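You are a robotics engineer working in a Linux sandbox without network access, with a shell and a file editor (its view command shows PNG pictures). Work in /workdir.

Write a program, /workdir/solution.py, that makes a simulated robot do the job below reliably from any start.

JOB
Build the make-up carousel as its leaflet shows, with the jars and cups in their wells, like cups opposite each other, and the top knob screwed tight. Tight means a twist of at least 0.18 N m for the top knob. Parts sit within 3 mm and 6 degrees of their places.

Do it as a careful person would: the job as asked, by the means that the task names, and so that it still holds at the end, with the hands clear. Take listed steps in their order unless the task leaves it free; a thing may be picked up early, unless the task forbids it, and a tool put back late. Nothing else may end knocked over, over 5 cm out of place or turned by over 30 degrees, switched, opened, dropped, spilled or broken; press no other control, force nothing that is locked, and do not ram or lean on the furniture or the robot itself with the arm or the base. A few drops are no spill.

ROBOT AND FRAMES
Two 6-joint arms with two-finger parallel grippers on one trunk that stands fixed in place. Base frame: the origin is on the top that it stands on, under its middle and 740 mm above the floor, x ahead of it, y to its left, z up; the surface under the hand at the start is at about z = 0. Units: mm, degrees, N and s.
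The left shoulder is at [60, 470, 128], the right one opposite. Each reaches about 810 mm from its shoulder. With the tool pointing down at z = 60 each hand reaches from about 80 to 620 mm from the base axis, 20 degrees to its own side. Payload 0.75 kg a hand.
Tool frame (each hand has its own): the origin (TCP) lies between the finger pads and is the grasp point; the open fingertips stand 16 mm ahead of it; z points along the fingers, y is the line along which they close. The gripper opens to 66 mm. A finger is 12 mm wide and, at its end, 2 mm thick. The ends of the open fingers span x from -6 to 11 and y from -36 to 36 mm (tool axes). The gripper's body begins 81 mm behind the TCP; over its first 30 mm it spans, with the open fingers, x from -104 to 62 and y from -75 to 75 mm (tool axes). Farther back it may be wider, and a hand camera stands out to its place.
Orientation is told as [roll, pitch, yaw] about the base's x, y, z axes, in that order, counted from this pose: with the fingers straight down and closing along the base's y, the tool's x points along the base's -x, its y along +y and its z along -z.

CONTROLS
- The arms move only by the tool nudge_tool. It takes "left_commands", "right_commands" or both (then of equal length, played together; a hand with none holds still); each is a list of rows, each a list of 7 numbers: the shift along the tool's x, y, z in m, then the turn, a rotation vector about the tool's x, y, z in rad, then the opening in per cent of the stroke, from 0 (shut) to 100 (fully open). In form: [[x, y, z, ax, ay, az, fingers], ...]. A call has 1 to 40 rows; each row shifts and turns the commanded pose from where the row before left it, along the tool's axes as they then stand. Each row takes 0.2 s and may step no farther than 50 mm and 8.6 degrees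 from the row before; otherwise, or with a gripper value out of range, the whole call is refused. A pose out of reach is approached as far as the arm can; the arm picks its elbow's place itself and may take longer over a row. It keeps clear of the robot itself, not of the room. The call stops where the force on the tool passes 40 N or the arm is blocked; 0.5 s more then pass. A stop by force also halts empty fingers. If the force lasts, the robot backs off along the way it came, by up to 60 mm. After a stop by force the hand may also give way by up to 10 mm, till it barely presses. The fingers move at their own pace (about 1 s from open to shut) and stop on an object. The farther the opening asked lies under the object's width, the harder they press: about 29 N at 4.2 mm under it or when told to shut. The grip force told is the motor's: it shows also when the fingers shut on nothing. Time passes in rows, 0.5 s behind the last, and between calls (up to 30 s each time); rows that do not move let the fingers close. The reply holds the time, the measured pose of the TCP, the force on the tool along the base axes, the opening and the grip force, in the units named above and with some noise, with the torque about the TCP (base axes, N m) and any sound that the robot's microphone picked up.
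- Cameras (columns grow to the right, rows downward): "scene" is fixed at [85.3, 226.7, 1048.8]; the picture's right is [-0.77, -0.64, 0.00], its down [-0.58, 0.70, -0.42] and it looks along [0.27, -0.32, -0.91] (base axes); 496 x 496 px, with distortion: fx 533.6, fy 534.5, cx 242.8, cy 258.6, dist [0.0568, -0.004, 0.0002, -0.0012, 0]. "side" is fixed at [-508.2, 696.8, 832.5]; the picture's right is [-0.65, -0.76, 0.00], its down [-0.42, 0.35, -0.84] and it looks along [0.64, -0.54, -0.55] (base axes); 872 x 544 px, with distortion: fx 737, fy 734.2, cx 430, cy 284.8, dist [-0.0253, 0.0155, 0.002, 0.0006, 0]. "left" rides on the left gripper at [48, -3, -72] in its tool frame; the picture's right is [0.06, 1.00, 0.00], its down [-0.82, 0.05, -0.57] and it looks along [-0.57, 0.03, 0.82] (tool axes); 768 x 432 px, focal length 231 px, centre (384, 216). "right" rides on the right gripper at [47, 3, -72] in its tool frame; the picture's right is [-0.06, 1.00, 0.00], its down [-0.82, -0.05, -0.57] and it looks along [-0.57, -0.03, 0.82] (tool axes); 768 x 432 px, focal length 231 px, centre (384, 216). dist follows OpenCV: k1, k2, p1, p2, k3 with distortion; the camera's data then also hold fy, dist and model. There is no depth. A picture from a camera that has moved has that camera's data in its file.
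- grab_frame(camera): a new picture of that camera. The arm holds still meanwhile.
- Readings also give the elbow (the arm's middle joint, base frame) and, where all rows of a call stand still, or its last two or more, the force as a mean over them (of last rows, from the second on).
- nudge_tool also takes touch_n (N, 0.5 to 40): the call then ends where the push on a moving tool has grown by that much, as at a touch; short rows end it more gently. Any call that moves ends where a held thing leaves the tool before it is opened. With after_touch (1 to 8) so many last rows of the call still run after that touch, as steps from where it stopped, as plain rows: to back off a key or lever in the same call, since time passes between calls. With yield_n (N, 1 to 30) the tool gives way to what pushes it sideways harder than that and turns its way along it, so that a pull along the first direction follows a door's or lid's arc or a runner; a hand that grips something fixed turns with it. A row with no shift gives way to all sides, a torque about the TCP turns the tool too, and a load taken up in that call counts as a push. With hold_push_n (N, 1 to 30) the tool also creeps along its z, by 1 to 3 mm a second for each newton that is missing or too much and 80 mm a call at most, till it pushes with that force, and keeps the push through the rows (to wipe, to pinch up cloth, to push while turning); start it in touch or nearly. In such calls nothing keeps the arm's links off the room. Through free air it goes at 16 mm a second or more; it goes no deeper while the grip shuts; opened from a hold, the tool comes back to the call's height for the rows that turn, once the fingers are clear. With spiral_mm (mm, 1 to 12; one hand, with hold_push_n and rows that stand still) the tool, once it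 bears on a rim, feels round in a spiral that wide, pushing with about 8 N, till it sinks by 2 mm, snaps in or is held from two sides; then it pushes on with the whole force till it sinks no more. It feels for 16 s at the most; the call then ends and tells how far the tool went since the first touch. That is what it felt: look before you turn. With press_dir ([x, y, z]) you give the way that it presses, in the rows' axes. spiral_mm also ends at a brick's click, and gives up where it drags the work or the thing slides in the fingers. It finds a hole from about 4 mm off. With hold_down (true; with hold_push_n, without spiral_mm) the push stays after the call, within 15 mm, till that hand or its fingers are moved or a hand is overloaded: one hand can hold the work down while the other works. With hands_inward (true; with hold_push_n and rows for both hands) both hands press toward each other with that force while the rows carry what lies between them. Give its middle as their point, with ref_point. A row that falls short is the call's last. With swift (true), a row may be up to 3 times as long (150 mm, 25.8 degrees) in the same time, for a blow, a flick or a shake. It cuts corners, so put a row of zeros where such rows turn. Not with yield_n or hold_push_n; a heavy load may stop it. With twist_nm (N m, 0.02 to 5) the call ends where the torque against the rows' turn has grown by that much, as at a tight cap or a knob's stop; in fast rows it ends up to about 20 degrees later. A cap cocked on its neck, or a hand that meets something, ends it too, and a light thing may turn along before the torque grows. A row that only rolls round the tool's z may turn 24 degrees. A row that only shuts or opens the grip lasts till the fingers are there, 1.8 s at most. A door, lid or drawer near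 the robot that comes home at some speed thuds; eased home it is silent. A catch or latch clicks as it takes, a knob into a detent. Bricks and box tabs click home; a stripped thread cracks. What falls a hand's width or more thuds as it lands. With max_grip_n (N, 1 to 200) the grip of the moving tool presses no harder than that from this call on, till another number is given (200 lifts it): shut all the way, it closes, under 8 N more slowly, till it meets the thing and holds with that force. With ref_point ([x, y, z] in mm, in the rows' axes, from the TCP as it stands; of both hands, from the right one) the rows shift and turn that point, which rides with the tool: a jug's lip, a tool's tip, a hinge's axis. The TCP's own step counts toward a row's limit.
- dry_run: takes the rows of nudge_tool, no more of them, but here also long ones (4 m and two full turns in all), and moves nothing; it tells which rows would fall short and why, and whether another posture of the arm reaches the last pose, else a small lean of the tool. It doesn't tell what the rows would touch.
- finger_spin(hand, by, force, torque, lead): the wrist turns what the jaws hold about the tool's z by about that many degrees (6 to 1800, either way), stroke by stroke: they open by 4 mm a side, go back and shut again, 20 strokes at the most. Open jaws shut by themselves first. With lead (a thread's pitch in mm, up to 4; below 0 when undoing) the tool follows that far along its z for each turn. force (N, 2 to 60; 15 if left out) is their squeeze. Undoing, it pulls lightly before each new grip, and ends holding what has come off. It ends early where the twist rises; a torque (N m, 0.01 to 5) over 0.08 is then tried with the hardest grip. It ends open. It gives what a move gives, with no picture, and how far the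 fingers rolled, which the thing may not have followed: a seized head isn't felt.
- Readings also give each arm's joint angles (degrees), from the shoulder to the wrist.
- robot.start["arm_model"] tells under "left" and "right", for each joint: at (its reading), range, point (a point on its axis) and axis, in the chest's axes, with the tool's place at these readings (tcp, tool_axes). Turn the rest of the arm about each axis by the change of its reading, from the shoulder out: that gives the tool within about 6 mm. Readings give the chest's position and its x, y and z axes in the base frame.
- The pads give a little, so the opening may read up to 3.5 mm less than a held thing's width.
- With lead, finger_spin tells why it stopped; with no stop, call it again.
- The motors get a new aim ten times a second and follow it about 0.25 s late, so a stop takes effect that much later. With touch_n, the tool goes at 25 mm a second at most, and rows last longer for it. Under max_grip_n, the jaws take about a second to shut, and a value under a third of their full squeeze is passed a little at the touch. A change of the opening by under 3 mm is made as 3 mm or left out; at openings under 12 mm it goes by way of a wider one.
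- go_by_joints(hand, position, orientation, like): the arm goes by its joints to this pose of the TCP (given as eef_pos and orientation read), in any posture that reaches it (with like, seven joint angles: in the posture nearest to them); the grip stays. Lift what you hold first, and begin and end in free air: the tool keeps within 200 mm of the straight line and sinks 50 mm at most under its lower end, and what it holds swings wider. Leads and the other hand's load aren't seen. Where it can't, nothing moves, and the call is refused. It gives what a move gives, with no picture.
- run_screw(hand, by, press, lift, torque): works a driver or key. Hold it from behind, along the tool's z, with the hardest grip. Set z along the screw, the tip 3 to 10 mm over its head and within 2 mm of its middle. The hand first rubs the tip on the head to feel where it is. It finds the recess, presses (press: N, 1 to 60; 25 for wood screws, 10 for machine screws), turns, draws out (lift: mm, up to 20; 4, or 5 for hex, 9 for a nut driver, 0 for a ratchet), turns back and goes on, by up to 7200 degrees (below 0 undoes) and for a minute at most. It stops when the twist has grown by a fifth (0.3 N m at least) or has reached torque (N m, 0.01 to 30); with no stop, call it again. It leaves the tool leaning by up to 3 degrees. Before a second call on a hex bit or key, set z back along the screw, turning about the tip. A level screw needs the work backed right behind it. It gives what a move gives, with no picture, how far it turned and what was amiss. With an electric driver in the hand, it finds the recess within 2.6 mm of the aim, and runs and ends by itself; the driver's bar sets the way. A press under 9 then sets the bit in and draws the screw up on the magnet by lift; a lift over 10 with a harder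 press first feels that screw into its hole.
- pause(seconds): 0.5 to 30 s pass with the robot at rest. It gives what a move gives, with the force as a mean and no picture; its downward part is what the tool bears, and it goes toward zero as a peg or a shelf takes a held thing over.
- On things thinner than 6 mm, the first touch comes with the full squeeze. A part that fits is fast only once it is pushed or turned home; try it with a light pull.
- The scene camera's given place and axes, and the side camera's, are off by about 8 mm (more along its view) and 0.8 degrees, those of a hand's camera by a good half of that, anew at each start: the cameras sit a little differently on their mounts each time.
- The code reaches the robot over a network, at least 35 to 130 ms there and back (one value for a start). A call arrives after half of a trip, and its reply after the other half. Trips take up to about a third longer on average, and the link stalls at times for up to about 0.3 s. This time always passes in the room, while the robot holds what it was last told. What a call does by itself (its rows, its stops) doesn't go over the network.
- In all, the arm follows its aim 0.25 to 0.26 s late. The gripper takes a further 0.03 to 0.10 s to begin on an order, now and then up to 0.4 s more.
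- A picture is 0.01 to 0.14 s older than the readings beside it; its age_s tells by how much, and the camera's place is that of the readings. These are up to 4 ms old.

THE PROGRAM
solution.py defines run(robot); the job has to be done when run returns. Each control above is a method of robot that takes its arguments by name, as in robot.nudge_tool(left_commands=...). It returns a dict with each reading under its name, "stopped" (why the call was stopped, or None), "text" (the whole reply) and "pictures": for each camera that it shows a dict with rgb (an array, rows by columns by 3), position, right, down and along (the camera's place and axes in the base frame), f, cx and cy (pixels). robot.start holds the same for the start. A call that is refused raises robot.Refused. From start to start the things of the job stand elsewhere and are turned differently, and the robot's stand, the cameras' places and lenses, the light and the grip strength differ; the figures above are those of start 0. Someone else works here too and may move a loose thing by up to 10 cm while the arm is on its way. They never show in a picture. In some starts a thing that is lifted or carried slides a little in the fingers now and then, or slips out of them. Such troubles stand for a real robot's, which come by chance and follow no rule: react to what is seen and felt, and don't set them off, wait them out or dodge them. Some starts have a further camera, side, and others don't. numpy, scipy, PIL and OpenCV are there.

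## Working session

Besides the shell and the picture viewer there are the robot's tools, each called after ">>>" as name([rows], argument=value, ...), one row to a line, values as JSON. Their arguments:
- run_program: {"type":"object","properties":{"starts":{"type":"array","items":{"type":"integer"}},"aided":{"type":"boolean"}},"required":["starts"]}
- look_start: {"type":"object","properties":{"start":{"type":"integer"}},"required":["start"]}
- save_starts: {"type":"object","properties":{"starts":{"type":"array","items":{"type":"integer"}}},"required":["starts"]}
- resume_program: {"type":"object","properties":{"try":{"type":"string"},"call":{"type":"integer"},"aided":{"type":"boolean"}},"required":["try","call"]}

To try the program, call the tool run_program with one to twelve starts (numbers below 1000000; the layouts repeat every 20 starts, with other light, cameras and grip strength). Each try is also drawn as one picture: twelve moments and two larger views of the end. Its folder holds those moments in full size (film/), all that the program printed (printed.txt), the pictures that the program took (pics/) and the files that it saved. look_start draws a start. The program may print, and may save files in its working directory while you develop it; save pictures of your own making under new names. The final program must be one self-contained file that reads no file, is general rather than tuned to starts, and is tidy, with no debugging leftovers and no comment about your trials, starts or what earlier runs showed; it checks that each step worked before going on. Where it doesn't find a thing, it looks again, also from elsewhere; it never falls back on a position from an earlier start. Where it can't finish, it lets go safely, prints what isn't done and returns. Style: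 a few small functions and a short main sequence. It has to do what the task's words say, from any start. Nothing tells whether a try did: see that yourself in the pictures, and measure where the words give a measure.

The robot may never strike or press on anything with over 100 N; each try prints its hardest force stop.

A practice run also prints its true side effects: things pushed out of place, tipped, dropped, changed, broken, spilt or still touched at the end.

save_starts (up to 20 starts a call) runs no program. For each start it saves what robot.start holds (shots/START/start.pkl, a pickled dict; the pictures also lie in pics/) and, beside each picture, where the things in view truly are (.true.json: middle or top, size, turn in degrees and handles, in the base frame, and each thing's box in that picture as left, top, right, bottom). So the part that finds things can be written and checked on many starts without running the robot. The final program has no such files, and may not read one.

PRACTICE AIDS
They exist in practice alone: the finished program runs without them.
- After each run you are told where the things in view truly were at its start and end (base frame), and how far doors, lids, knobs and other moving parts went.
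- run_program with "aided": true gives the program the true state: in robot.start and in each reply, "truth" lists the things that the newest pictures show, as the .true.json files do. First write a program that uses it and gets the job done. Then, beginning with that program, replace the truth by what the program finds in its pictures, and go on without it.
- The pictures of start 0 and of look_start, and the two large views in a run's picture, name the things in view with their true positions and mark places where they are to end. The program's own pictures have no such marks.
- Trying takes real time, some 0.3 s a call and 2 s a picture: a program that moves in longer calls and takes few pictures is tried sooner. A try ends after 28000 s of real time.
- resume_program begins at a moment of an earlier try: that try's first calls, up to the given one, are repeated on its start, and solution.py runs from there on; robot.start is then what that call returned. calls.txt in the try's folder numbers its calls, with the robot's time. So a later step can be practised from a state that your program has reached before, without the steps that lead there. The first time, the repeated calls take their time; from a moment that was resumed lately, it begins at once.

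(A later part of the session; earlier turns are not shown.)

View /tmp/m.png

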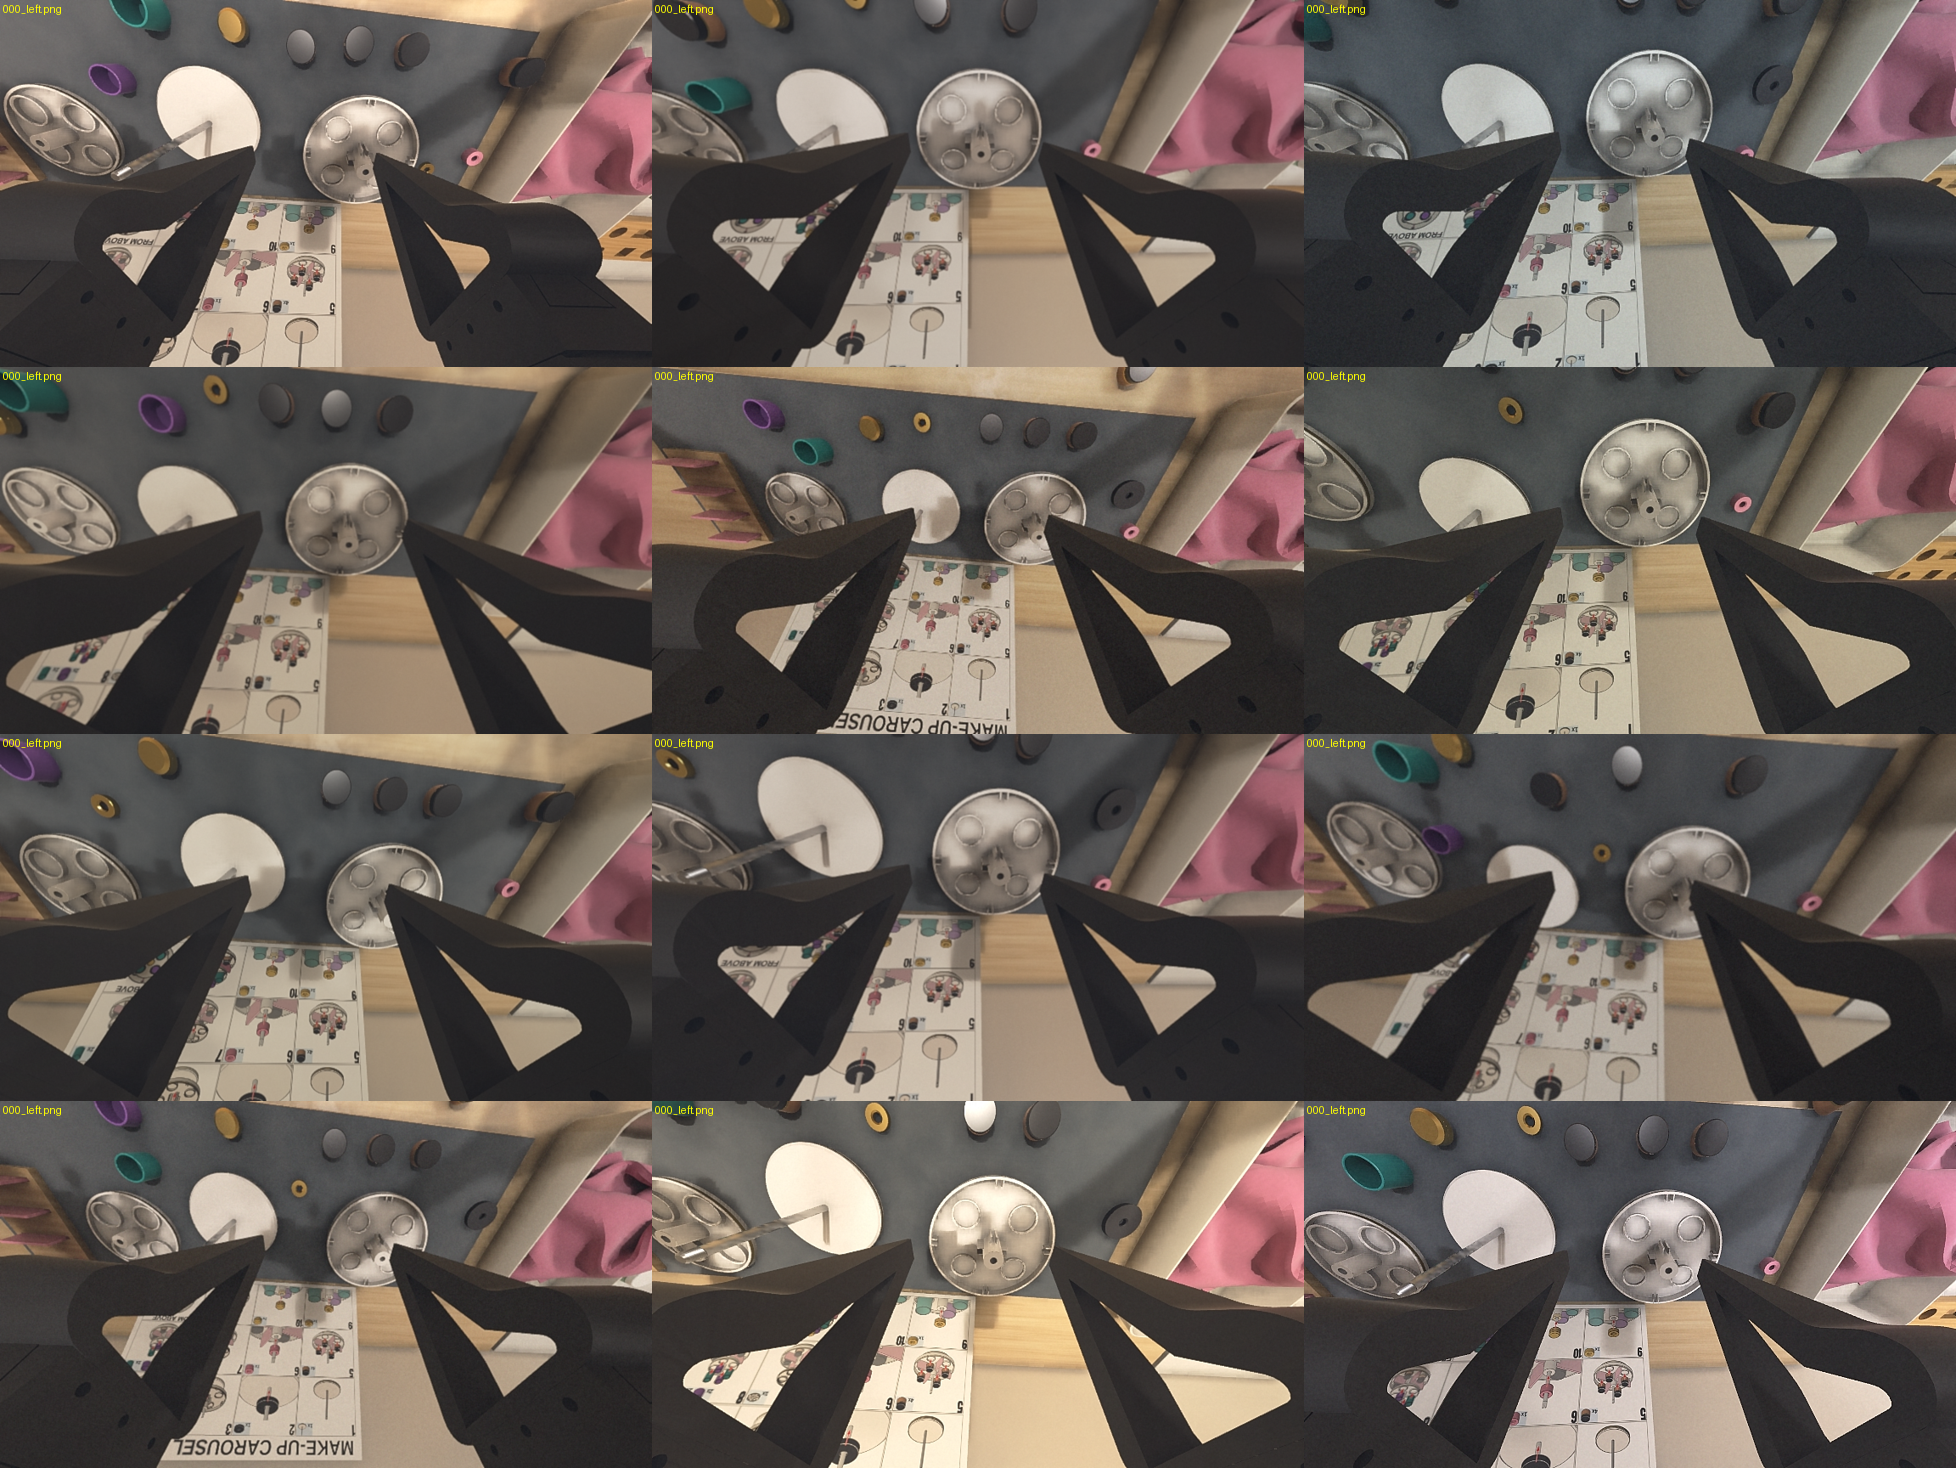

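```bash
cd /workdir; cat > dev/lib1.py <<'E'
import numpy as np, pickle, time, cv2
from scipy.spatial.transform import Rotation as Rot
np.set_printoptions(suppress=True,precision=2,linewidth=200)
R0=np.diag([-1.,1,-1])
def rpy2R(o): return Rot.from_euler('xyz',o,degrees=True).as_matrix()@R0
def R2rpy(R): return Rot.from_matrix(R@R0.T).as_euler('xyz',degrees=True)
def rot(v): return cv2.Rodrigues(np.asarray(v,float))[0]
def rotvec(R): return Rot.from_matrix(R).as_rotvec()
J6=[0,1,3,4,5,6]
class Kin:
    def __init__(s,start,side):
        m=start['arm_model'][side]
        s.at=np.radians(m['at'])[J6]; s.range=np.radians(m['range'])[J6]
        off=np.array([0,0,128.])
        s.pt=np.array(m['point'])[J6]+off; s.ax=np.array(m['axis'])[J6]; s.ax/=np.linalg.norm(s.ax,axis=1)[:,None]
        s.p0=np.array(m['tcp'])+off; s.R0=Rot.from_matrix(np.array(m['tool_axes']).T).as_matrix()
    def fk(s,q,jac=False):
        R=np.eye(3);t=np.zeros(3);A=[];P=[]
        for a,p,d in zip(s.ax,s.pt,q-s.at):
            A.append(R@a);P.append(R@p+t)
            r=rot(a*d); t=t+R@(p-r@p); R=R@r
        p=R@s.p0+t
        if not jac: return p,R@s.R0
        A=np.array(A);P=np.array(P)
        return p,R@s.R0,np.vstack([np.cross(A,p-P).T,A.T]),P
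    def ik(s,p,R,q):
        q=np.array(q,float)
        for i in range(60):
            p1,R1,J,_=s.fk(q,True); e=np.r_[p-p1,200*rotvec(R@R1.T)]; J[3:]*=200
            if np.linalg.norm(e)<1e-3: break
            d=np.linalg.solve(J.T@J+4*np.eye(6),J.T@e); q=np.clip(q+d*min(1,.3/np.abs(d).max()),*s.range.T)
        return q,np.linalg.norm(e)
LOG=[]
class Arm:
    def __init__(s,robot,side):
        s.robot,s.side=robot,side; s.k=Kin(robot.start,side); s.take(robot.start); s.cp,s.cR=s.p.copy(),s.R.copy(); s.g=100; s.verbose=True
    def take(s,r):
        s.r=r; s.p=np.array(r[s.side+'_eef_pos'],float); s.R=rpy2R(r[s.side+'_orientation']); s.qr=np.radians(r[s.side+'_joint angles'])[J6]
        s.q=s.k.ik(s.p,s.R,s.qr)[0]
    def rows(s,p,R,step=40,ang=8):
        d=np.asarray(p,float)-s.cp; rv=rotvec(s.cR.T@R)
        n=int(max(1,np.ceil(np.linalg.norm(d)/step),np.ceil(np.degrees(np.linalg.norm(rv))/ang)))
        out=[];C=s.cR
        for i in range(n):
            out.append([*(C.T@d/n/1000),*(rv/n),s.g]); C=C@rot(rv/n)
        return [[float(x) for x in r] for r in out]
    def go(s,p,R=None,step=40,hold=0,**kw):
        R=s.cR if R is None else R
        qc,e=s.k.ik(np.array(p,float),R,s.q)
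        if e>0.5: print('UNREACHABLE',p,R2rpy(R),e); return None
        rows=s.rows(p,R,step)+[[0,0,0,0,0,0,s.g]]*hold
        while rows:
            r=s.robot.nudge_tool(**{s.side+'_commands':rows[:40]},**kw); rows=rows[40:]
        s.cp,s.cR=np.array(p,float),R; s.take(r); s.qc=qc
        LOG.append(dict(kind='go',side=s.side,cp=s.cp,cR=R,qc=qc,q=s.q,r={k:v for k,v in r.items() if k!='pictures'}))
        if s.verbose: print(s.side[0],r['time'],'cmd',s.cp.round(1),'err',(s.p-s.cp).round(1),'dq',np.degrees(s.q-qc),'F',r[s.side+'_contact_force'],'w',r[s.side+'_grip_width'],r['stopped'] or '')
        return r
    def snap(s,tag='',cam=None):
        r=s.robot.grab_frame(camera=cam or s.side)
        LOG.append(dict(kind='pic',side=s.side,cam=cam or s.side,tag=tag,pic=r['pictures'][cam or s.side],p=s.p,R=s.R,q=s.q,qr=s.qr,cp=s.cp,cR=s.cR,w=s.r[s.side+'_grip_width'],F=s.r[s.side+'_contact_force'],T=s.r[s.side+'_ft_torque'],truth=r.get('truth')))
        return r['pictures'][cam or s.side]
def save(robot): pickle.dump(dict(start=robot.start,log=LOG),open('log.pkl','wb'))
E
cat dev/lib1.py > solution.py; cat >> solution.py <<'E'
def run(robot):
    L,Rr=Arm(robot,'left'),Arm(robot,'right')
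    D=rpy2R([0,0,0])
    print('fk check',L.k.fk(L.qr)[0]-L.p)
    Rr.go([330,-400,250],D)
    c=np.array([170,60,150.])
    L.go([250,100,220],D); L.go(c,D)
    print('fk check',L.k.fk(L.qr)[0]-L.p)
    for t in (1,2,5,10):
        r=robot.pause(seconds=t); L.take(r); print('pause',t,L.p-L.cp,np.degrees(L.q-L.qc))
    for ax in (2,0):
      e=np.eye(3)[ax]
      for d in list(range(0,21,2))+list(range(18,-1,-2)): L.go(c+e*d)
    q0=L.k.ik(c,D,L.q)[0]
    for j in range(6):
      print('joint',j)
      for d in (3,0,-3,0,0.3,0.6):
        q=q0.copy(); q[j]+=np.radians(d); L.go(*L.k.fk(q))
    save(robot)
E
```

```text
(no output)
```

>>> run_program(starts=[0])

```text
start 0: the program ran to its end; ended at 82 s after 85 calls; force stops 0; side effects: none; picture: runs/004_start0/film.png
truly, at the start (base frame, mm): carousel foot middle [415.0, -115.0, 91.0], turned -16.0 degrees; bearing ring middle [364.0, 297.0, 13.0], turned -159.0 degrees; spacer sleeve middle [482.0, 331.0, 16.0], turned 93.0 degrees; collar middle [272.0, -23.0, 13.0], turned -90.0 degrees; large tier middle [425.0, 140.0, 39.0], turned -90.0 degrees; small tier middle [440.0, -285.0, 29.0], turned -90.0 degrees; divider middle [365.0, -435.0, 31.0], turned -90.0 degrees; powder jar middle [294.0, 40.0, 23.0], turned 21.0 degrees; tall cup middle [290.0, -215.0, 27.0], turned -90.0 degrees; divider middle [410.0, -435.0, 31.0], turned -90.0 degrees; powder jar middle [280.0, 110.0, 23.0], turned -90.0 degrees; low cup middle [283.0, -78.0, 21.0], turned -113.0 degrees; divider middle [455.0, -435.0, 31.0], turned -90.0 degrees; powder jar middle [361.0, 13.0, 23.0], turned -52.0 degrees; tall cup middle [233.0, -485.0, 24.0], turned -35.0 degrees; divider middle [500.0,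 -435.0, 31.0], turned -90.0 degrees
truly, at the end (base frame, mm): carousel foot middle [415.0, -115.0, 91.0], turned -16.0 degrees; bearing ring middle [364.0, 297.0, 13.0], turned -159.0 degrees; spacer sleeve middle [482.0, 331.0, 16.0], turned 93.0 degrees; collar middle [272.0, -23.0, 13.0], turned -90.0 degrees; large tier middle [425.0, 140.0, 39.0], turned -90.0 degrees; small tier middle [440.0, -285.0, 29.0], turned -90.0 degrees; divider middle [365.0, -435.0, 31.0], turned -90.0 degrees; powder jar middle [294.0, 40.0, 23.0], turned 21.0 degrees; tall cup middle [290.0, -215.0, 27.0], turned -90.0 degrees; divider middle [410.0, -435.0, 31.0], turned -90.0 degrees; powder jar middle [280.0, 110.0, 23.0], turned -90.0 degrees; low cup middle [283.0, -78.0, 21.0], turned -113.0 degrees; divider middle [455.0, -435.0, 31.0], turned -90.0 degrees; powder jar middle [361.0, 13.0, 23.0], turned -52.0 degrees; tall cup middle [233.0, -485.0, 24.0], turned -35.0 degrees; divider middle [500.0, -435.0, 31.0], turned -90.0 degrees
150.] err [ 0.  -1.2  1.3] dq [ 0.21  0.04 -0.31 -0.37  0.07  0.38] F [0.5, -3.6, -0.1] w 66.1 
l 67.8 cmd [169.7  61.3 148.5] err [ 0.1 -0.4 -0.4] dq [ 0.17  0.04  0.02 -0.37 -0.14  0.34] F [0.8, -4.6, 0.4] w 66.1 
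l 68.5 cmd [169.3  62.6 146.9] err [-0.  -0.9 -0.3] dq [ 0.23  0.05 -0.01 -0.42 -0.23  0.41] F [0.7, -2.4, 1.7] w 66.1 
joint 3
l 69.3 cmd [160.1  57.3 150.3] err [ 0.6  2.8 -3.9] dq [ 0.21  0.03  0.69 -0.83 -0.17  0.39] F [-0.1, 1.7, -2.0] w 66.1 
l 70.0 cmd [170.  60. 150.] err [-1.5  1.6 -1.8] dq [ 0.15  0.04  0.3  -0.03  0.17  0.36] F [0.2, -0.3, -0.4] w 66.1 
l 70.8 cmd [179.9  62.6 150.3] err [-1.7  0.8 -2.1] dq [ 0.21  0.    0.4  -0.02 -0.16  0.4 ] F [0.2, -2.0, -1.0] w 66.1 
l 71.5 cmd [170.  60. 150.] err [ 0.7  1.1 -1.8] dq [ 0.19  0.05  0.28 -0.69 -0.1   0.32] F [0.2, -2.3, -0.6] w 66.1 
l 72.2 cmd [169.   59.7 150. ] err [ 0.1  1.1 -1.7] dq [ 0.16 -0.02  0.36 -0.45 -0.17  0.29] F [0.0, 0.0, -0.6] w 66.1 
l 73.0 cmd [168.   59.5 150. ] err [ 1.   1.5 -1.6] dq [ 0.18  0.    0.31 -0.78 -0.05  0.31] F [-0.7, 1.9, -1.6] w 66.1 
joint 4
l 73.7 cmd [167.3  70.1 150.3] err [-0.7  0.1 -1.4] dq [ 0.21 -0.05  0.34 -0.26 -0.36  0.34] F [0.5, -0.7, 0.1] w 66.1 
l 74.5 cmd [170.  60. 150.] err [-0.3  2.5 -1.1] dq [ 0.19  0.03  0.18 -0.5   0.49  0.28] F [0.5, 1.1, 0.2] w 66.1 
l 75.2 cmd [172.7  49.9 150.3] err [-0.7  2.5 -1.2] dq [ 0.19 -0.05  0.27 -0.42  0.39  0.36] F [-0.7, 0.4, -0.7] w 66.1 
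l 75.9 cmd [170.  60. 150.] err [ 0.1  0.6 -1.1] dq [ 0.17 -0.01  0.22 -0.45 -0.13  0.26] F [-0.9, 1.3, -0.9] w 66.1 
l 76.7 cmd [169.7  61.  150. ] err [ 0.5 -0.3 -1.1] dq [ 0.16 -0.02  0.24 -0.45 -0.43  0.34] F [-0.4, -0.4, -1.5] w 66.1 
l 77.4 cmd [169.5  62.  150. ] err [-0.2 -0.1 -1.1] dq [ 0.19  0.01  0.21 -0.35 -0.28  0.35] F [-0.1, 0.9, -0.7] w 66.1 
joint 5
l 78.1 cmd [170.  60. 150.] err [ 0.2  1.1 -0.9] dq [ 0.15 -0.02  0.21 -0.46  0.02  0.04] F [0.3, 0.2, -0.6] w 66.1 
l 78.9 cmd [170.  60. 150.] err [ 0.3  0.7 -0.8] dq [ 0.19 -0.04  0.22 -0.54 -0.11  0.49] F [0.7, -1.7, 1.3] w 66.1 
l 79.6 cmd [170.  60. 150.] err [ 0.2  1.  -0.8] dq [ 0.16 -0.04  0.21 -0.48 -0.01  0.45] F [-0.5, 0.8, 0.0] w 66.1 
l 80.3 cmd [170.  60. 150.] err [ 0.3  0.9 -0.7] dq [ 0.19 -0.02  0.17 -0.57  0.02  0.2 ] F [-0.1, 1.4, -0.9] w 66.1 
l 81.1 cmd [170.  60. 150.] err [ 0.2  1.4 -0.5] dq [ 0.2  -0.06  0.18 -0.6   0.14  0.11] F [0.6, 3.7, -0.8] w 66.1 
l 81.8 cmd [170.  60. 150.] err [-0.2 -0.4 -0.4] dq [ 0.21 -0.05  0.15 -0.37 -0.3   0.08] F [0.0, -3.0, 0.6] w 66.1
```

```bash
cd /workdir; ls runs/004*; cat runs/004*/printed.txt | sed 's/ w 66.*//; s/  */ /g'
```

```text
calls.txt
film
film.png
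log.pkl
pics
printed.txt
solution.py
fk check [-0.44 -0.35 -0.25]
r 1.4 cmd [ 330. -400. 250.] err [ 0.6 0.7 -1.6] dq [-0.05 0.42 -0.09 0.22 0.12 0.06] F [3.4, 1.5, 1.9]
l 2.8 cmd [250. 100. 220.] err [ 1.3 -1.3 -4.9] dq [-0.05 0.72 -0.06 -0.05 -0.12 -0.25] F [3.6, -4.5, 0.6]
l 4.0 cmd [170. 60. 150.] err [-0.2 -0.6 5.8] dq [ 0.13 -0.68 -0.15 -0.18 -0.05 -0.04] F [-0.3, -0.4, 1.6]
fk check [-0.12 -0.18 -0.12]
pause 1 [-0.1 -0.3 4.9] [ 0.11 -0.7 0.06 -0.18 -0.23 -0.06]
pause 2 [ 0. -0.1 4.3] [ 0.1 -0.65 0.1 -0.21 -0.23 -0.07]
pause 5 [-0.1 0.1 3.3] [ 0.12 -0.59 0.21 -0.24 -0.3 0.06]
pause 10 [0.2 0.1 2.3] [ 0.09 -0.48 0.24 -0.26 -0.35 0.04]
l 24.9 cmd [170. 60. 150.] err [0.2 0.1 2.3] dq [ 0.09 -0.48 0.24 -0.26 -0.35 0.04] F [-1.2, 0.9, 1.1]
l 25.6 cmd [170. 60. 152.] err [0.1 0.4 0.3] dq [ 0.11 -0.4 0.52 -0.29 -0.61 0.06] F [-1.0, 1.8, -0.5]
l 26.4 cmd [170. 60. 154.] err [ 0. 1.4 -1.4] dq [ 0.08 -0.33 0.74 -0.27 -0.59 0.02] F [-1.4, 3.0, -1.0]
l 27.1 cmd [170. 60. 156.] err [-0.2 1.4 -1.7] dq [ 0.13 -0.2 0.62 -0.32 -0.4 0.08] F [-0.2, 2.3, -1.9]
l 27.8 cmd [170. 60. 158.] err [-0.2 1.7 -2.7] dq [ 0.08 -0.14 0.73 -0.25 -0.44 0.02] F [-1.0, 1.2, -2.2]
l 28.6 cmd [170. 60. 160.] err [-0.5 2.4 -4.4] dq [ 0.11 -0.17 1.1 -0.27 -0.69 0.06] F [0.4, 1.6, -2.2]
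l 29.3 cmd [170. 60. 162.] err [-0.2 1.9 -4.2] dq [ 0.09 -0.08 0.92 -0.27 -0.61 0.13] F [-0.4, 1.9, -1.3]
l 30.1 cmd [170. 60. 164.] err [-0.2 2.2 -5.1] dq [ 0.09 -0.05 1.05 -0.3 -0.67 0.14] F [-0.3, 2.0, -1.3]
l 30.8 cmd [170. 60. 166.] err [-0.3 2.4 -5.8] dq [ 0.12 0.06 1.04 -0.35 -0.57 0.17] F [-0.4, 0.7, -2.1]
l 31.5 cmd [170. 60. 168.] err [-0.4 2.4 -5.9] dq [ 0.14 0.11 0.98 -0.38 -0.47 0.2 ] F [-0.8, 1.0, -2.1]
l 32.3 cmd [170. 60. 170.] err [-0.1 2.3 -6.2] dq [ 0.11 0.15 0.99 -0.38 -0.51 0.16] F [0.1, 1.0, -2.5]
l 33.0 cmd [170. 60. 168.] err [-0.2 1.9 -3.3] dq [ 0.12 0.08 0.53 -0.35 -0.08 0.17] F [-0.6, 1.5, -1.2]
l 33.7 cmd [170. 60. 166.] err [ 0.3 0.9 -1.4] dq [ 0.1 0.03 0.23 -0.37 -0.05 0.15] F [0.4, -0.8, 0.0]
l 34.5 cmd [170. 60. 164.] err [0.2 0.2 0.9] dq [ 0.1 -0.1 -0.02 -0.29 0.05 0.14] F [0.2, -2.3, 1.3]
l 35.2 cmd [170. 60. 162.] err [ 0.3 -0.7 2. ] dq [ 0.14 -0.11 -0.23 -0.34 0.04 0.19] F [0.4, -2.3, 1.6]
l 36.0 cmd [170. 60. 160.] err [ 0.3 -0.3 2. ] dq [ 0.13 -0.19 -0.12 -0.34 0.01 0.18] F [0.7, -2.0, 1.8]
l 36.7 cmd [170. 60. 158.] err [0.5 0.2 1.6] dq [ 0.1 -0.2 -0.03 -0.37 0.02 0.15] F [0.2, -1.9, 1.4]
l 37.4 cmd [170. 60. 156.] err [ 0.3 -0.2 3.1] dq [ 0.11 -0.31 -0.16 -0.31 0.07 0.16] F [0.1, -2.1, 0.5]
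l 38.2 cmd [170. 60. 154.] err [0.2 0.3 2.6] dq [ 0.12 -0.33 -0.03 -0.34 0.06 0.18] F [1.2, -1.5, 1.4]
l 38.9 cmd [170. 60. 152.] err [ 0.4 -0.3 3.7] dq [ 0.14 -0.39 -0.15 -0.39 0.03 0.2 ] F [0.9, -1.2, 1.7]
l 39.7 cmd [170. 60. 150.] err [ 0.5 -1. 5.1] dq [ 0.12 -0.44 -0.36 -0.33 0.09 0.18] F [0.5, -1.4, 1.8]
l 40.4 cmd [170. 60. 150.] err [ 0.5 -0.9 5. ] dq [ 0.12 -0.45 -0.32 -0.33 0.06 0.18] F [1.0, 0.5, 1.6]
l 41.1 cmd [172. 60. 150.] err [-1.3 -0.8 4.7] dq [ 0.35 -0.55 -0.12 -0.33 -0.04 0.41] F [-0.5, 0.7, 0.7]
l 41.9 cmd [174. 60. 150.] err [-1.7 -0.5 4.2] dq [ 0.4 -0.55 -0.03 -0.36 -0.04 0.47] F [0.4, 0.4, 0.8]
l 42.6 cmd [176. 60. 150.] err [-1.8 0.2 3.9] dq [ 0.39 -0.67 0.21 -0.36 -0.16 0.45] F [-0.7, 1.8, 0.4]
l 43.4 cmd [178. 60. 150.] err [-1.6 0.7 3.7] dq [ 0.34 -0.75 0.36 -0.35 -0.23 0.4 ] F [-0.6, 1.9, 0.3]
l 44.1 cmd [180. 60. 150.] err [-0.8 1.4 2.8] dq [ 0.24 -0.68 0.44 -0.4 -0.19 0.41] F [-0.3, 2.4, -0.3]
l 44.9 cmd [182. 60. 150.] err [-1.5 1.5 2.3] dq [ 0.28 -0.7 0.57 -0.31 -0.27 0.43] F [-1.3, 2.8, -0.4]
l 45.6 cmd [184. 60. 150.] err [-2. 1.9 2.1] dq [ 0.32 -0.8 0.75 -0.3 -0.35 0.48] F [-1.1, 3.8, -0.4]
l 46.3 cmd [186. 60. 150.] err [-1.6 1.7 1.6] dq [ 0.29 -0.66 0.65 -0.33 -0.29 0.45] F [-1.0, 3.3, -1.5]
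l 47.1 cmd [188. 60. 150.] err [-2.3 2.1 2. ] dq [ 0.36 -0.79 0.75 -0.33 -0.27 0.42] F [-1.0, 3.3, -1.4]
l 47.8 cmd [190. 60. 150.] err [-2.1 1.9 1.5] dq [ 0.34 -0.73 0.76 -0.33 -0.35 0.4 ] F [-1.7, 3.0, -1.7]
l 48.6 cmd [188. 60. 150.] err [-0.2 1.7 2. ] dq [ 0.11 -0.6 0.48 -0.33 -0.19 0.17] F [0.1, 2.4, -0.9]
l 49.3 cmd [186. 60. 150.] err [0. 1.1 1.8] dq [ 0.11 -0.47 0.33 -0.33 -0.17 0.07] F [0.2, 1.2, -0.5]
l 50.0 cmd [184. 60. 150.] err [0.8 0.8 1.7] dq [ 0.02 -0.37 0.2 -0.33 -0.14 0.08] F [-0.8, 0.7, 0.4]
l 50.8 cmd [182. 60. 150.] err [0.5 0.1 1.8] dq [ 0.08 -0.26 0.02 -0.33 -0.07 0.14] F [0.3, -0.6, 0.6]
l 51.5 cmd [180. 60. 150.] err [1.2 0.4 0.7] dq [-0. -0.17 0.11 -0.36 -0.15 0.06] F [1.2, -2.5, 1.0]
l 52.2 cmd [178. 60. 150.] err [ 0.8 -0.3 0.3] dq [ 0.09 0.01 -0.08 -0.39 -0.05 0.06] F [1.0, -3.4, 1.8]
l 53.0 cmd [176. 60. 150.] err [ 0.9 -0.1 0. ] dq [ 0.07 -0.01 0.01 -0.39 -0.11 0.04] F [1.0, -2.6, 0.4]
l 53.7 cmd [174. 60. 150.] err [ 1. -0.2 -0.5] dq [ 0.03 0.12 -0.07 -0.32 -0.03 -0.02] F [1.0, -4.2, 2.1]
l 54.5 cmd [172. 60. 150.] err [ 0.4 -0.5 -1.1] dq [ 0.11 0.16 -0.02 -0.32 -0.12 0.07] F [1.2, -3.5, 0.6]
l 55.2 cmd [170. 60. 150.] err [ 0.6 -0.8 -1.6] dq [ 0.11 0.31 -0.14 -0.35 -0.06 0.18] F [1.6, -4.0, 0.4]
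joint 0
l 56.0 cmd [148.4 54.8 150. ] err [-0.4 -0.5 -1.6] dq [ 0.23 0.21 0. -0.35 -0.1 0.39] F [0.0, -2.3, -0.2]
l 56.7 cmd [170. 60. 150.] err [ 0.6 -0. -1.5] dq [ 0.09 0.22 -0.03 -0.37 0.02 0.16] F [1.5, -2.4, -0.3]
l 57.4 cmd [191.3 66.3 150. ] err [ 1. -0.1 -2.3] dq [ 0.1 0.29 0.03 -0.47 -0.13 0.29] F [1.9, -4.5, 0.9]
l 58.2 cmd [170. 60. 150.] err [-0.5 -0.1 -2.5] dq [ 0.29 0.21 0.19 -0.47 -0.21 0.38] F [1.0, -3.8, 0.2]
l 58.9 cmd [167.9 59.4 150. ] err [ 1.1 0.4 -2.4] dq [ 0.06 0.2 0.18 -0.47 -0.19 0.45] F [-0.1, -1.2, 0.6]
l 59.6 cmd [165.7 58.9 150. ] err [ 0.9 0.3 -2.3] dq [ 0.09 0.19 0.17 -0.47 -0.18 0.38] F [0.9, -2.3, 0.7]
joint 1
l 60.4 cmd [170.1 59.4 127.8] err [-0.8 0.3 4.3] dq [ 0.31 -0.63 0.07 -0.45 0.03 0.49] F [-0.4, 2.4, -0.1]
l 61.1 cmd [170. 60. 150.] err [-0.6 -0. -6.8] dq [ 0.24 0.85 0.1 -0.36 -0.01 0.41] F [0.9, -3.2, -1.0]
l 61.9 cmd [169.6 61.7 172.2] err [-0.4 -0.6 -6.2] dq [ 0.22 0.75 0.13 -0.34 -0.14 0.37] F [0.9, -2.3, 0.2]
l 62.6 cmd [170. 60. 150.] err [-0.6 0.2 3.9] dq [ 0.24 -0.61 0.12 -0.36 -0.12 0.5 ] F [-0.2, 1.4, -0.8]
l 63.3 cmd [170. 59.9 147.8] err [-0.8 0.2 5. ] dq [ 0.28 -0.8 0.17 -0.39 -0.19 0.55] F [0.2, 0.6, 0.8]
l 64.1 cmd [170.1 59.8 145.6] err [-0.7 0.4 3.4] dq [ 0.23 -0.55 0.13 -0.35 -0.06 0.4 ] F [-1.0, 3.2, -0.6]
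joint 2
l 64.8 cmd [166.4 73.3 134.9] err [ 0.3 -1.9 1.1] dq [ 0.22 0.1 -0.36 -0.4 -0.05 0.5 ] F [1.7, -2.6, 1.1]
l 65.6 cmd [170. 60. 150.] err [-1.2 2.5 -4. ] dq [ 0.24 0.04 0.72 -0.38 -0.14 0.42] F [-0.7, 2.0, -1.3]
l 66.3 cmd [173.4 47.5 165.8] err [-1.3 2.7 -4. ] dq [ 0.22 0.04 0.69 -0.35 0.01 0.46] F [-0.4, 2.3, -0.8]
l 67.1 cmd [170. 60. 150.] err [ 0. -1.2 1.3] dq [ 0.21 0.04 -0.31 -0.37 0.07 0.38] F [0.5, -3.6, -0.1]
l 67.8 cmd [169.7 61.3 148.5] err [ 0.1 -0.4 -0.4] dq [ 0.17 0.04 0.02 -0.37 -0.14 0.34] F [0.8, -4.6, 0.4]
l 68.5 cmd [169.3 62.6 146.9] err [-0. -0.9 -0.3] dq [ 0.23 0.05 -0.01 -0.42 -0.23 0.41] F [0.7, -2.4, 1.7]
joint 3
l 69.3 cmd [160.1 57.3 150.3] err [ 0.6 2.8 -3.9] dq [ 0.21 0.03 0.69 -0.83 -0.17 0.39] F [-0.1, 1.7, -2.0]
l 70.0 cmd [170. 60. 150.] err [-1.5 1.6 -1.8] dq [ 0.15 0.04 0.3 -0.03 0.17 0.36] F [0.2, -0.3, -0.4]
l 70.8 cmd [179.9 62.6 150.3] err [-1.7 0.8 -2.1] dq [ 0.21 0. 0.4 -0.02 -0.16 0.4 ] F [0.2, -2.0, -1.0]
l 71.5 cmd [170. 60. 150.] err [ 0.7 1.1 -1.8] dq [ 0.19 0.05 0.28 -0.69 -0.1 0.32] F [0.2, -2.3, -0.6]
l 72.2 cmd [169. 59.7 150. ] err [ 0.1 1.1 -1.7] dq [ 0.16 -0.02 0.36 -0.45 -0.17 0.29] F [0.0, 0.0, -0.6]
l 73.0 cmd [168. 59.5 150. ] err [ 1. 1.5 -1.6] dq [ 0.18 0. 0.31 -0.78 -0.05 0.31] F [-0.7, 1.9, -1.6]
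joint 4
l 73.7 cmd [167.3 70.1 150.3] err [-0.7 0.1 -1.4] dq [ 0.21 -0.05 0.34 -0.26 -0.36 0.34] F [0.5, -0.7, 0.1]
l 74.5 cmd [170. 60. 150.] err [-0.3 2.5 -1.1] dq [ 0.19 0.03 0.18 -0.5 0.49 0.28] F [0.5, 1.1, 0.2]
l 75.2 cmd [172.7 49.9 150.3] err [-0.7 2.5 -1.2] dq [ 0.19 -0.05 0.27 -0.42 0.39 0.36] F [-0.7, 0.4, -0.7]
l 75.9 cmd [170. 60. 150.] err [ 0.1 0.6 -1.1] dq [ 0.17 -0.01 0.22 -0.45 -0.13 0.26] F [-0.9, 1.3, -0.9]
l 76.7 cmd [169.7 61. 150. ] err [ 0.5 -0.3 -1.1] dq [ 0.16 -0.02 0.24 -0.45 -0.43 0.34] F [-0.4, -0.4, -1.5]
l 77.4 cmd [169.5 62. 150. ] err [-0.2 -0.1 -1.1] dq [ 0.19 0.01 0.21 -0.35 -0.28 0.35] F [-0.1, 0.9, -0.7]
joint 5
l 78.1 cmd [170. 60. 150.] err [ 0.2 1.1 -0.9] dq [ 0.15 -0.02 0.21 -0.46 0.02 0.04] F [0.3, 0.2, -0.6]
l 78.9 cmd [170. 60. 150.] err [ 0.3 0.7 -0.8] dq [ 0.19 -0.04 0.22 -0.54 -0.11 0.49] F [0.7, -1.7, 1.3]
l 79.6 cmd [170. 60. 150.] err [ 0.2 1. -0.8] dq [ 0.16 -0.04 0.21 -0.48 -0.01 0.45] F [-0.5, 0.8, 0.0]
l 80.3 cmd [170. 60. 150.] err [ 0.3 0.9 -0.7] dq [ 0.19 -0.02 0.17 -0.57 0.02 0.2 ] F [-0.1, 1.4, -0.9]
l 81.1 cmd [170. 60. 150.] err [ 0.2 1.4 -0.5] dq [ 0.2 -0.06 0.18 -0.6 0.14 0.11] F [0.6, 3.7, -0.8]
l 81.8 cmd [170. 60. 150.] err [-0.2 -0.4 -0.4] dq [ 0.21 -0.05 0.15 -0.37 -0.3 0.08] F [0.0, -3.0, 0.6]
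```

```bash
cd /workdir; cat dev/lib1.py > solution.py; cat >> solution.py <<'E'
def run(robot):
    L,Rr=Arm(robot,'left'),Arm(robot,'right'); L.verbose=Rr.verbose=False
    D=rpy2R([0,0,0])
    T={t['name']:np.array(t['centre']) for t in robot.start['truth']}
    Rr.go([300,-400,250],D)
    def views(A,c,zt,tag):
        c=np.array([c[0],c[1],zt])
        sh=A.k.pt[0]; az=np.degrees(np.arctan2(*(c-sh)[1::-1]))
        A.go(c+[-30,0,90],D)
        for yaw,pit,rol,off in [(0,0,0,(0,0,90)),(0,0,0,(0,0,45)),(0,0,0,(20,0,35)),(0,0,0,(0,0,60)),(45,0,0,(0,0,50)),(90,0,0,(0,0,50)),(-45,0,0,(0,0,50)),(-90,0,0,(0,0,50)),(-135,0,0,(0,0,50)),(-45,0,0,(0,0,50)),
                            (0,-20,0,(20,0,50)),(0,-40,0,(10,0,60)),(0,15,0,(-30,0,50)),(0,0,20,(0,10,50)),(0,0,-20,(0,-10,50)),(0,0,0,(0,0,50)),(0,0,0,(0,40,50)),(0,0,0,(0,0,50)),(0,0,0,(0,-40,50)),(0,0,0,(0,0,50))]:
            if A.go(c+Rot.from_euler('z',az+yaw,degrees=True).apply(off),rpy2R([rol,pit,az+yaw]),hold=1): A.snap(tag)
        A.go(c+[-30,0,90],D)
    def fingers(A):
        for g in (100,75,50,25,0,50,100):
            A.g=g; A.go(A.cp,hold=4); A.snap('fing')
    views(L,T['large tier'],70,'large')
    L.go([150,150,200],D); L.go([100,150,90],D); fingers(L); L.go([250,300,200],D)
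    views(Rr,T['small tier'],50,'small')
    f=T['carousel foot']
    Rr.go([f[0]-20,f[1]-20,205],D)
    for off,pit in [((0,0,205),0),((0,0,170),0),((15,0,140),0),((25,0,140),0),((25,0,205),0),((0,0,205),-30),((20,0,170),-30),((25,0,160),-50),((0,0,215),-30)]:
        if Rr.go([f[0]+off[0],f[1],off[2]],rpy2R([0,pit,0]),hold=1,step=15): Rr.snap('foot')
    Rr.go([250,-200,220],D);Rr.go([100,-150,200],D); Rr.go([100,-150,90],D); fingers(Rr)
    Rr.snap('scene','scene');Rr.snap('side','side')
    save(robot)
E
```

```text
(no output)
```

>>> run_program(starts=[0], aided=true)

```text
start 0: the program ran to its end; ended at 128 s after 140 calls; force stops 0; side effects: none; picture: runs/005_start0/film.png
truly, at the start (base frame, mm): carousel foot middle [415.0, -115.0, 91.0], turned -16.0 degrees; bearing ring middle [364.0, 297.0, 13.0], turned -159.0 degrees; spacer sleeve middle [482.0, 331.0, 16.0], turned 93.0 degrees; collar middle [272.0, -23.0, 13.0], turned -90.0 degrees; large tier middle [425.0, 140.0, 39.0], turned -90.0 degrees; small tier middle [440.0, -285.0, 29.0], turned -90.0 degrees; divider middle [365.0, -435.0, 31.0], turned -90.0 degrees; powder jar middle [294.0, 40.0, 23.0], turned 21.0 degrees; tall cup middle [290.0, -215.0, 27.0], turned -90.0 degrees; divider middle [410.0, -435.0, 31.0], turned -90.0 degrees; powder jar middle [280.0, 110.0, 23.0], turned -90.0 degrees; low cup middle [283.0, -78.0, 21.0], turned -113.0 degrees; divider middle [455.0, -435.0, 31.0], turned -90.0 degrees; powder jar middle [361.0, 13.0, 23.0], turned -52.0 degrees; tall cup middle [233.0, -485.0, 24.0], turned -35.0 degrees; divider middle [500.0, -435.0, 31.0], turned -90.0 degrees
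truly, at the end (base frame, mm): carousel foot middle [415.0, -115.0, 91.0], turned -16.0 degrees; bearing ring middle [364.0, 297.0, 13.0], turned -159.0 degrees; spacer sleeve middle [482.0, 331.0, 16.0], turned 93.0 degrees; collar middle [272.0, -23.0, 13.0], turned -90.0 degrees; large tier middle [425.0, 140.0, 39.0], turned -90.0 degrees; small tier middle [440.0, -285.0, 29.0], turned -90.0 degrees; divider middle [365.0, -435.0, 31.0], turned -90.0 degrees; powder jar middle [294.0, 40.0, 23.0], turned 21.0 degrees; tall cup middle [290.0, -215.0, 27.0], turned -90.0 degrees; divider middle [410.0, -435.0, 31.0], turned -90.0 degrees; powder jar middle [280.0, 110.0, 23.0], turned -90.0 degrees; low cup middle [283.0, -78.0, 21.0], turned -113.0 degrees; divider middle [455.0, -435.0, 31.0], turned -90.0 degrees; powder jar middle [361.0, 13.0, 23.0], turned -52.0 degrees; tall cup middle [233.0, -485.0, 24.0], turned -35.0 degrees; divider middle [500.0, -435.0, 31.0], turned -90.0 degrees
```

```bash
cd /workdir; cat > dev/show.py <<'E'
import pickle,numpy as np,cv2
def load(run):
    import glob
    return pickle.load(open(glob.glob(f'/workdir/runs/{run}*/log.pkl')[0],'rb'))
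def pics(run,tag=None): return [e for e in load(run)['log'] if e['kind']=='pic' and (tag is None or e['tag']==tag)]
def grid(ims,cols=2,out='/tmp/m.png',labels=None):
    h=max(i.shape[0] for i in ims);w=max(i.shape[1] for i in ims)
    W=np.zeros((h*((len(ims)+cols-1)//cols),w*cols,3),np.uint8)
    for j,i in enumerate(ims):
        i=np.ascontiguousarray(i)
        if i.ndim==2: i=np.dstack([i]*3)
        if labels: cv2.putText(i,str(labels[j]),(3,14),0,.5,(255,255,0),1,cv2.LINE_AA)
        W[(j//cols)*h:(j//cols)*h+i.shape[0],(j%cols)*w:(j%cols)*w+i.shape[1]]=i
    cv2.imwrite(out,W[:,:,::-1])
def zoom(im,c,half,s):
    hx,hy=(half,half) if np.isscalar(half) else half
    M=np.array([[s,0,-(c[0]-hx)*s],[0,s,-(c[1]-hy)*s]],float)
    return cv2.warpAffine(im,M,(int(2*hx*s),int(2*hy*s)),flags=cv2.INTER_CUBIC)
E
cd dev; python3 -c "
from show import *
P=pics('005','foot')
grid([zoom(e['pic']['rgb'],(384,180),(130,180),1.6) for e in P],5,labels=list(range(20)))
P=pics('005','fing')
grid([zoom(e['pic']['rgb'],(384,216),(300,120),1.1) for e in P[:6]+P[7:10]],3,out='/tmp/m2.png',labels=[e['w'] for e in P[:6]+P[7:10]])
"
```

```text
(no output)
```

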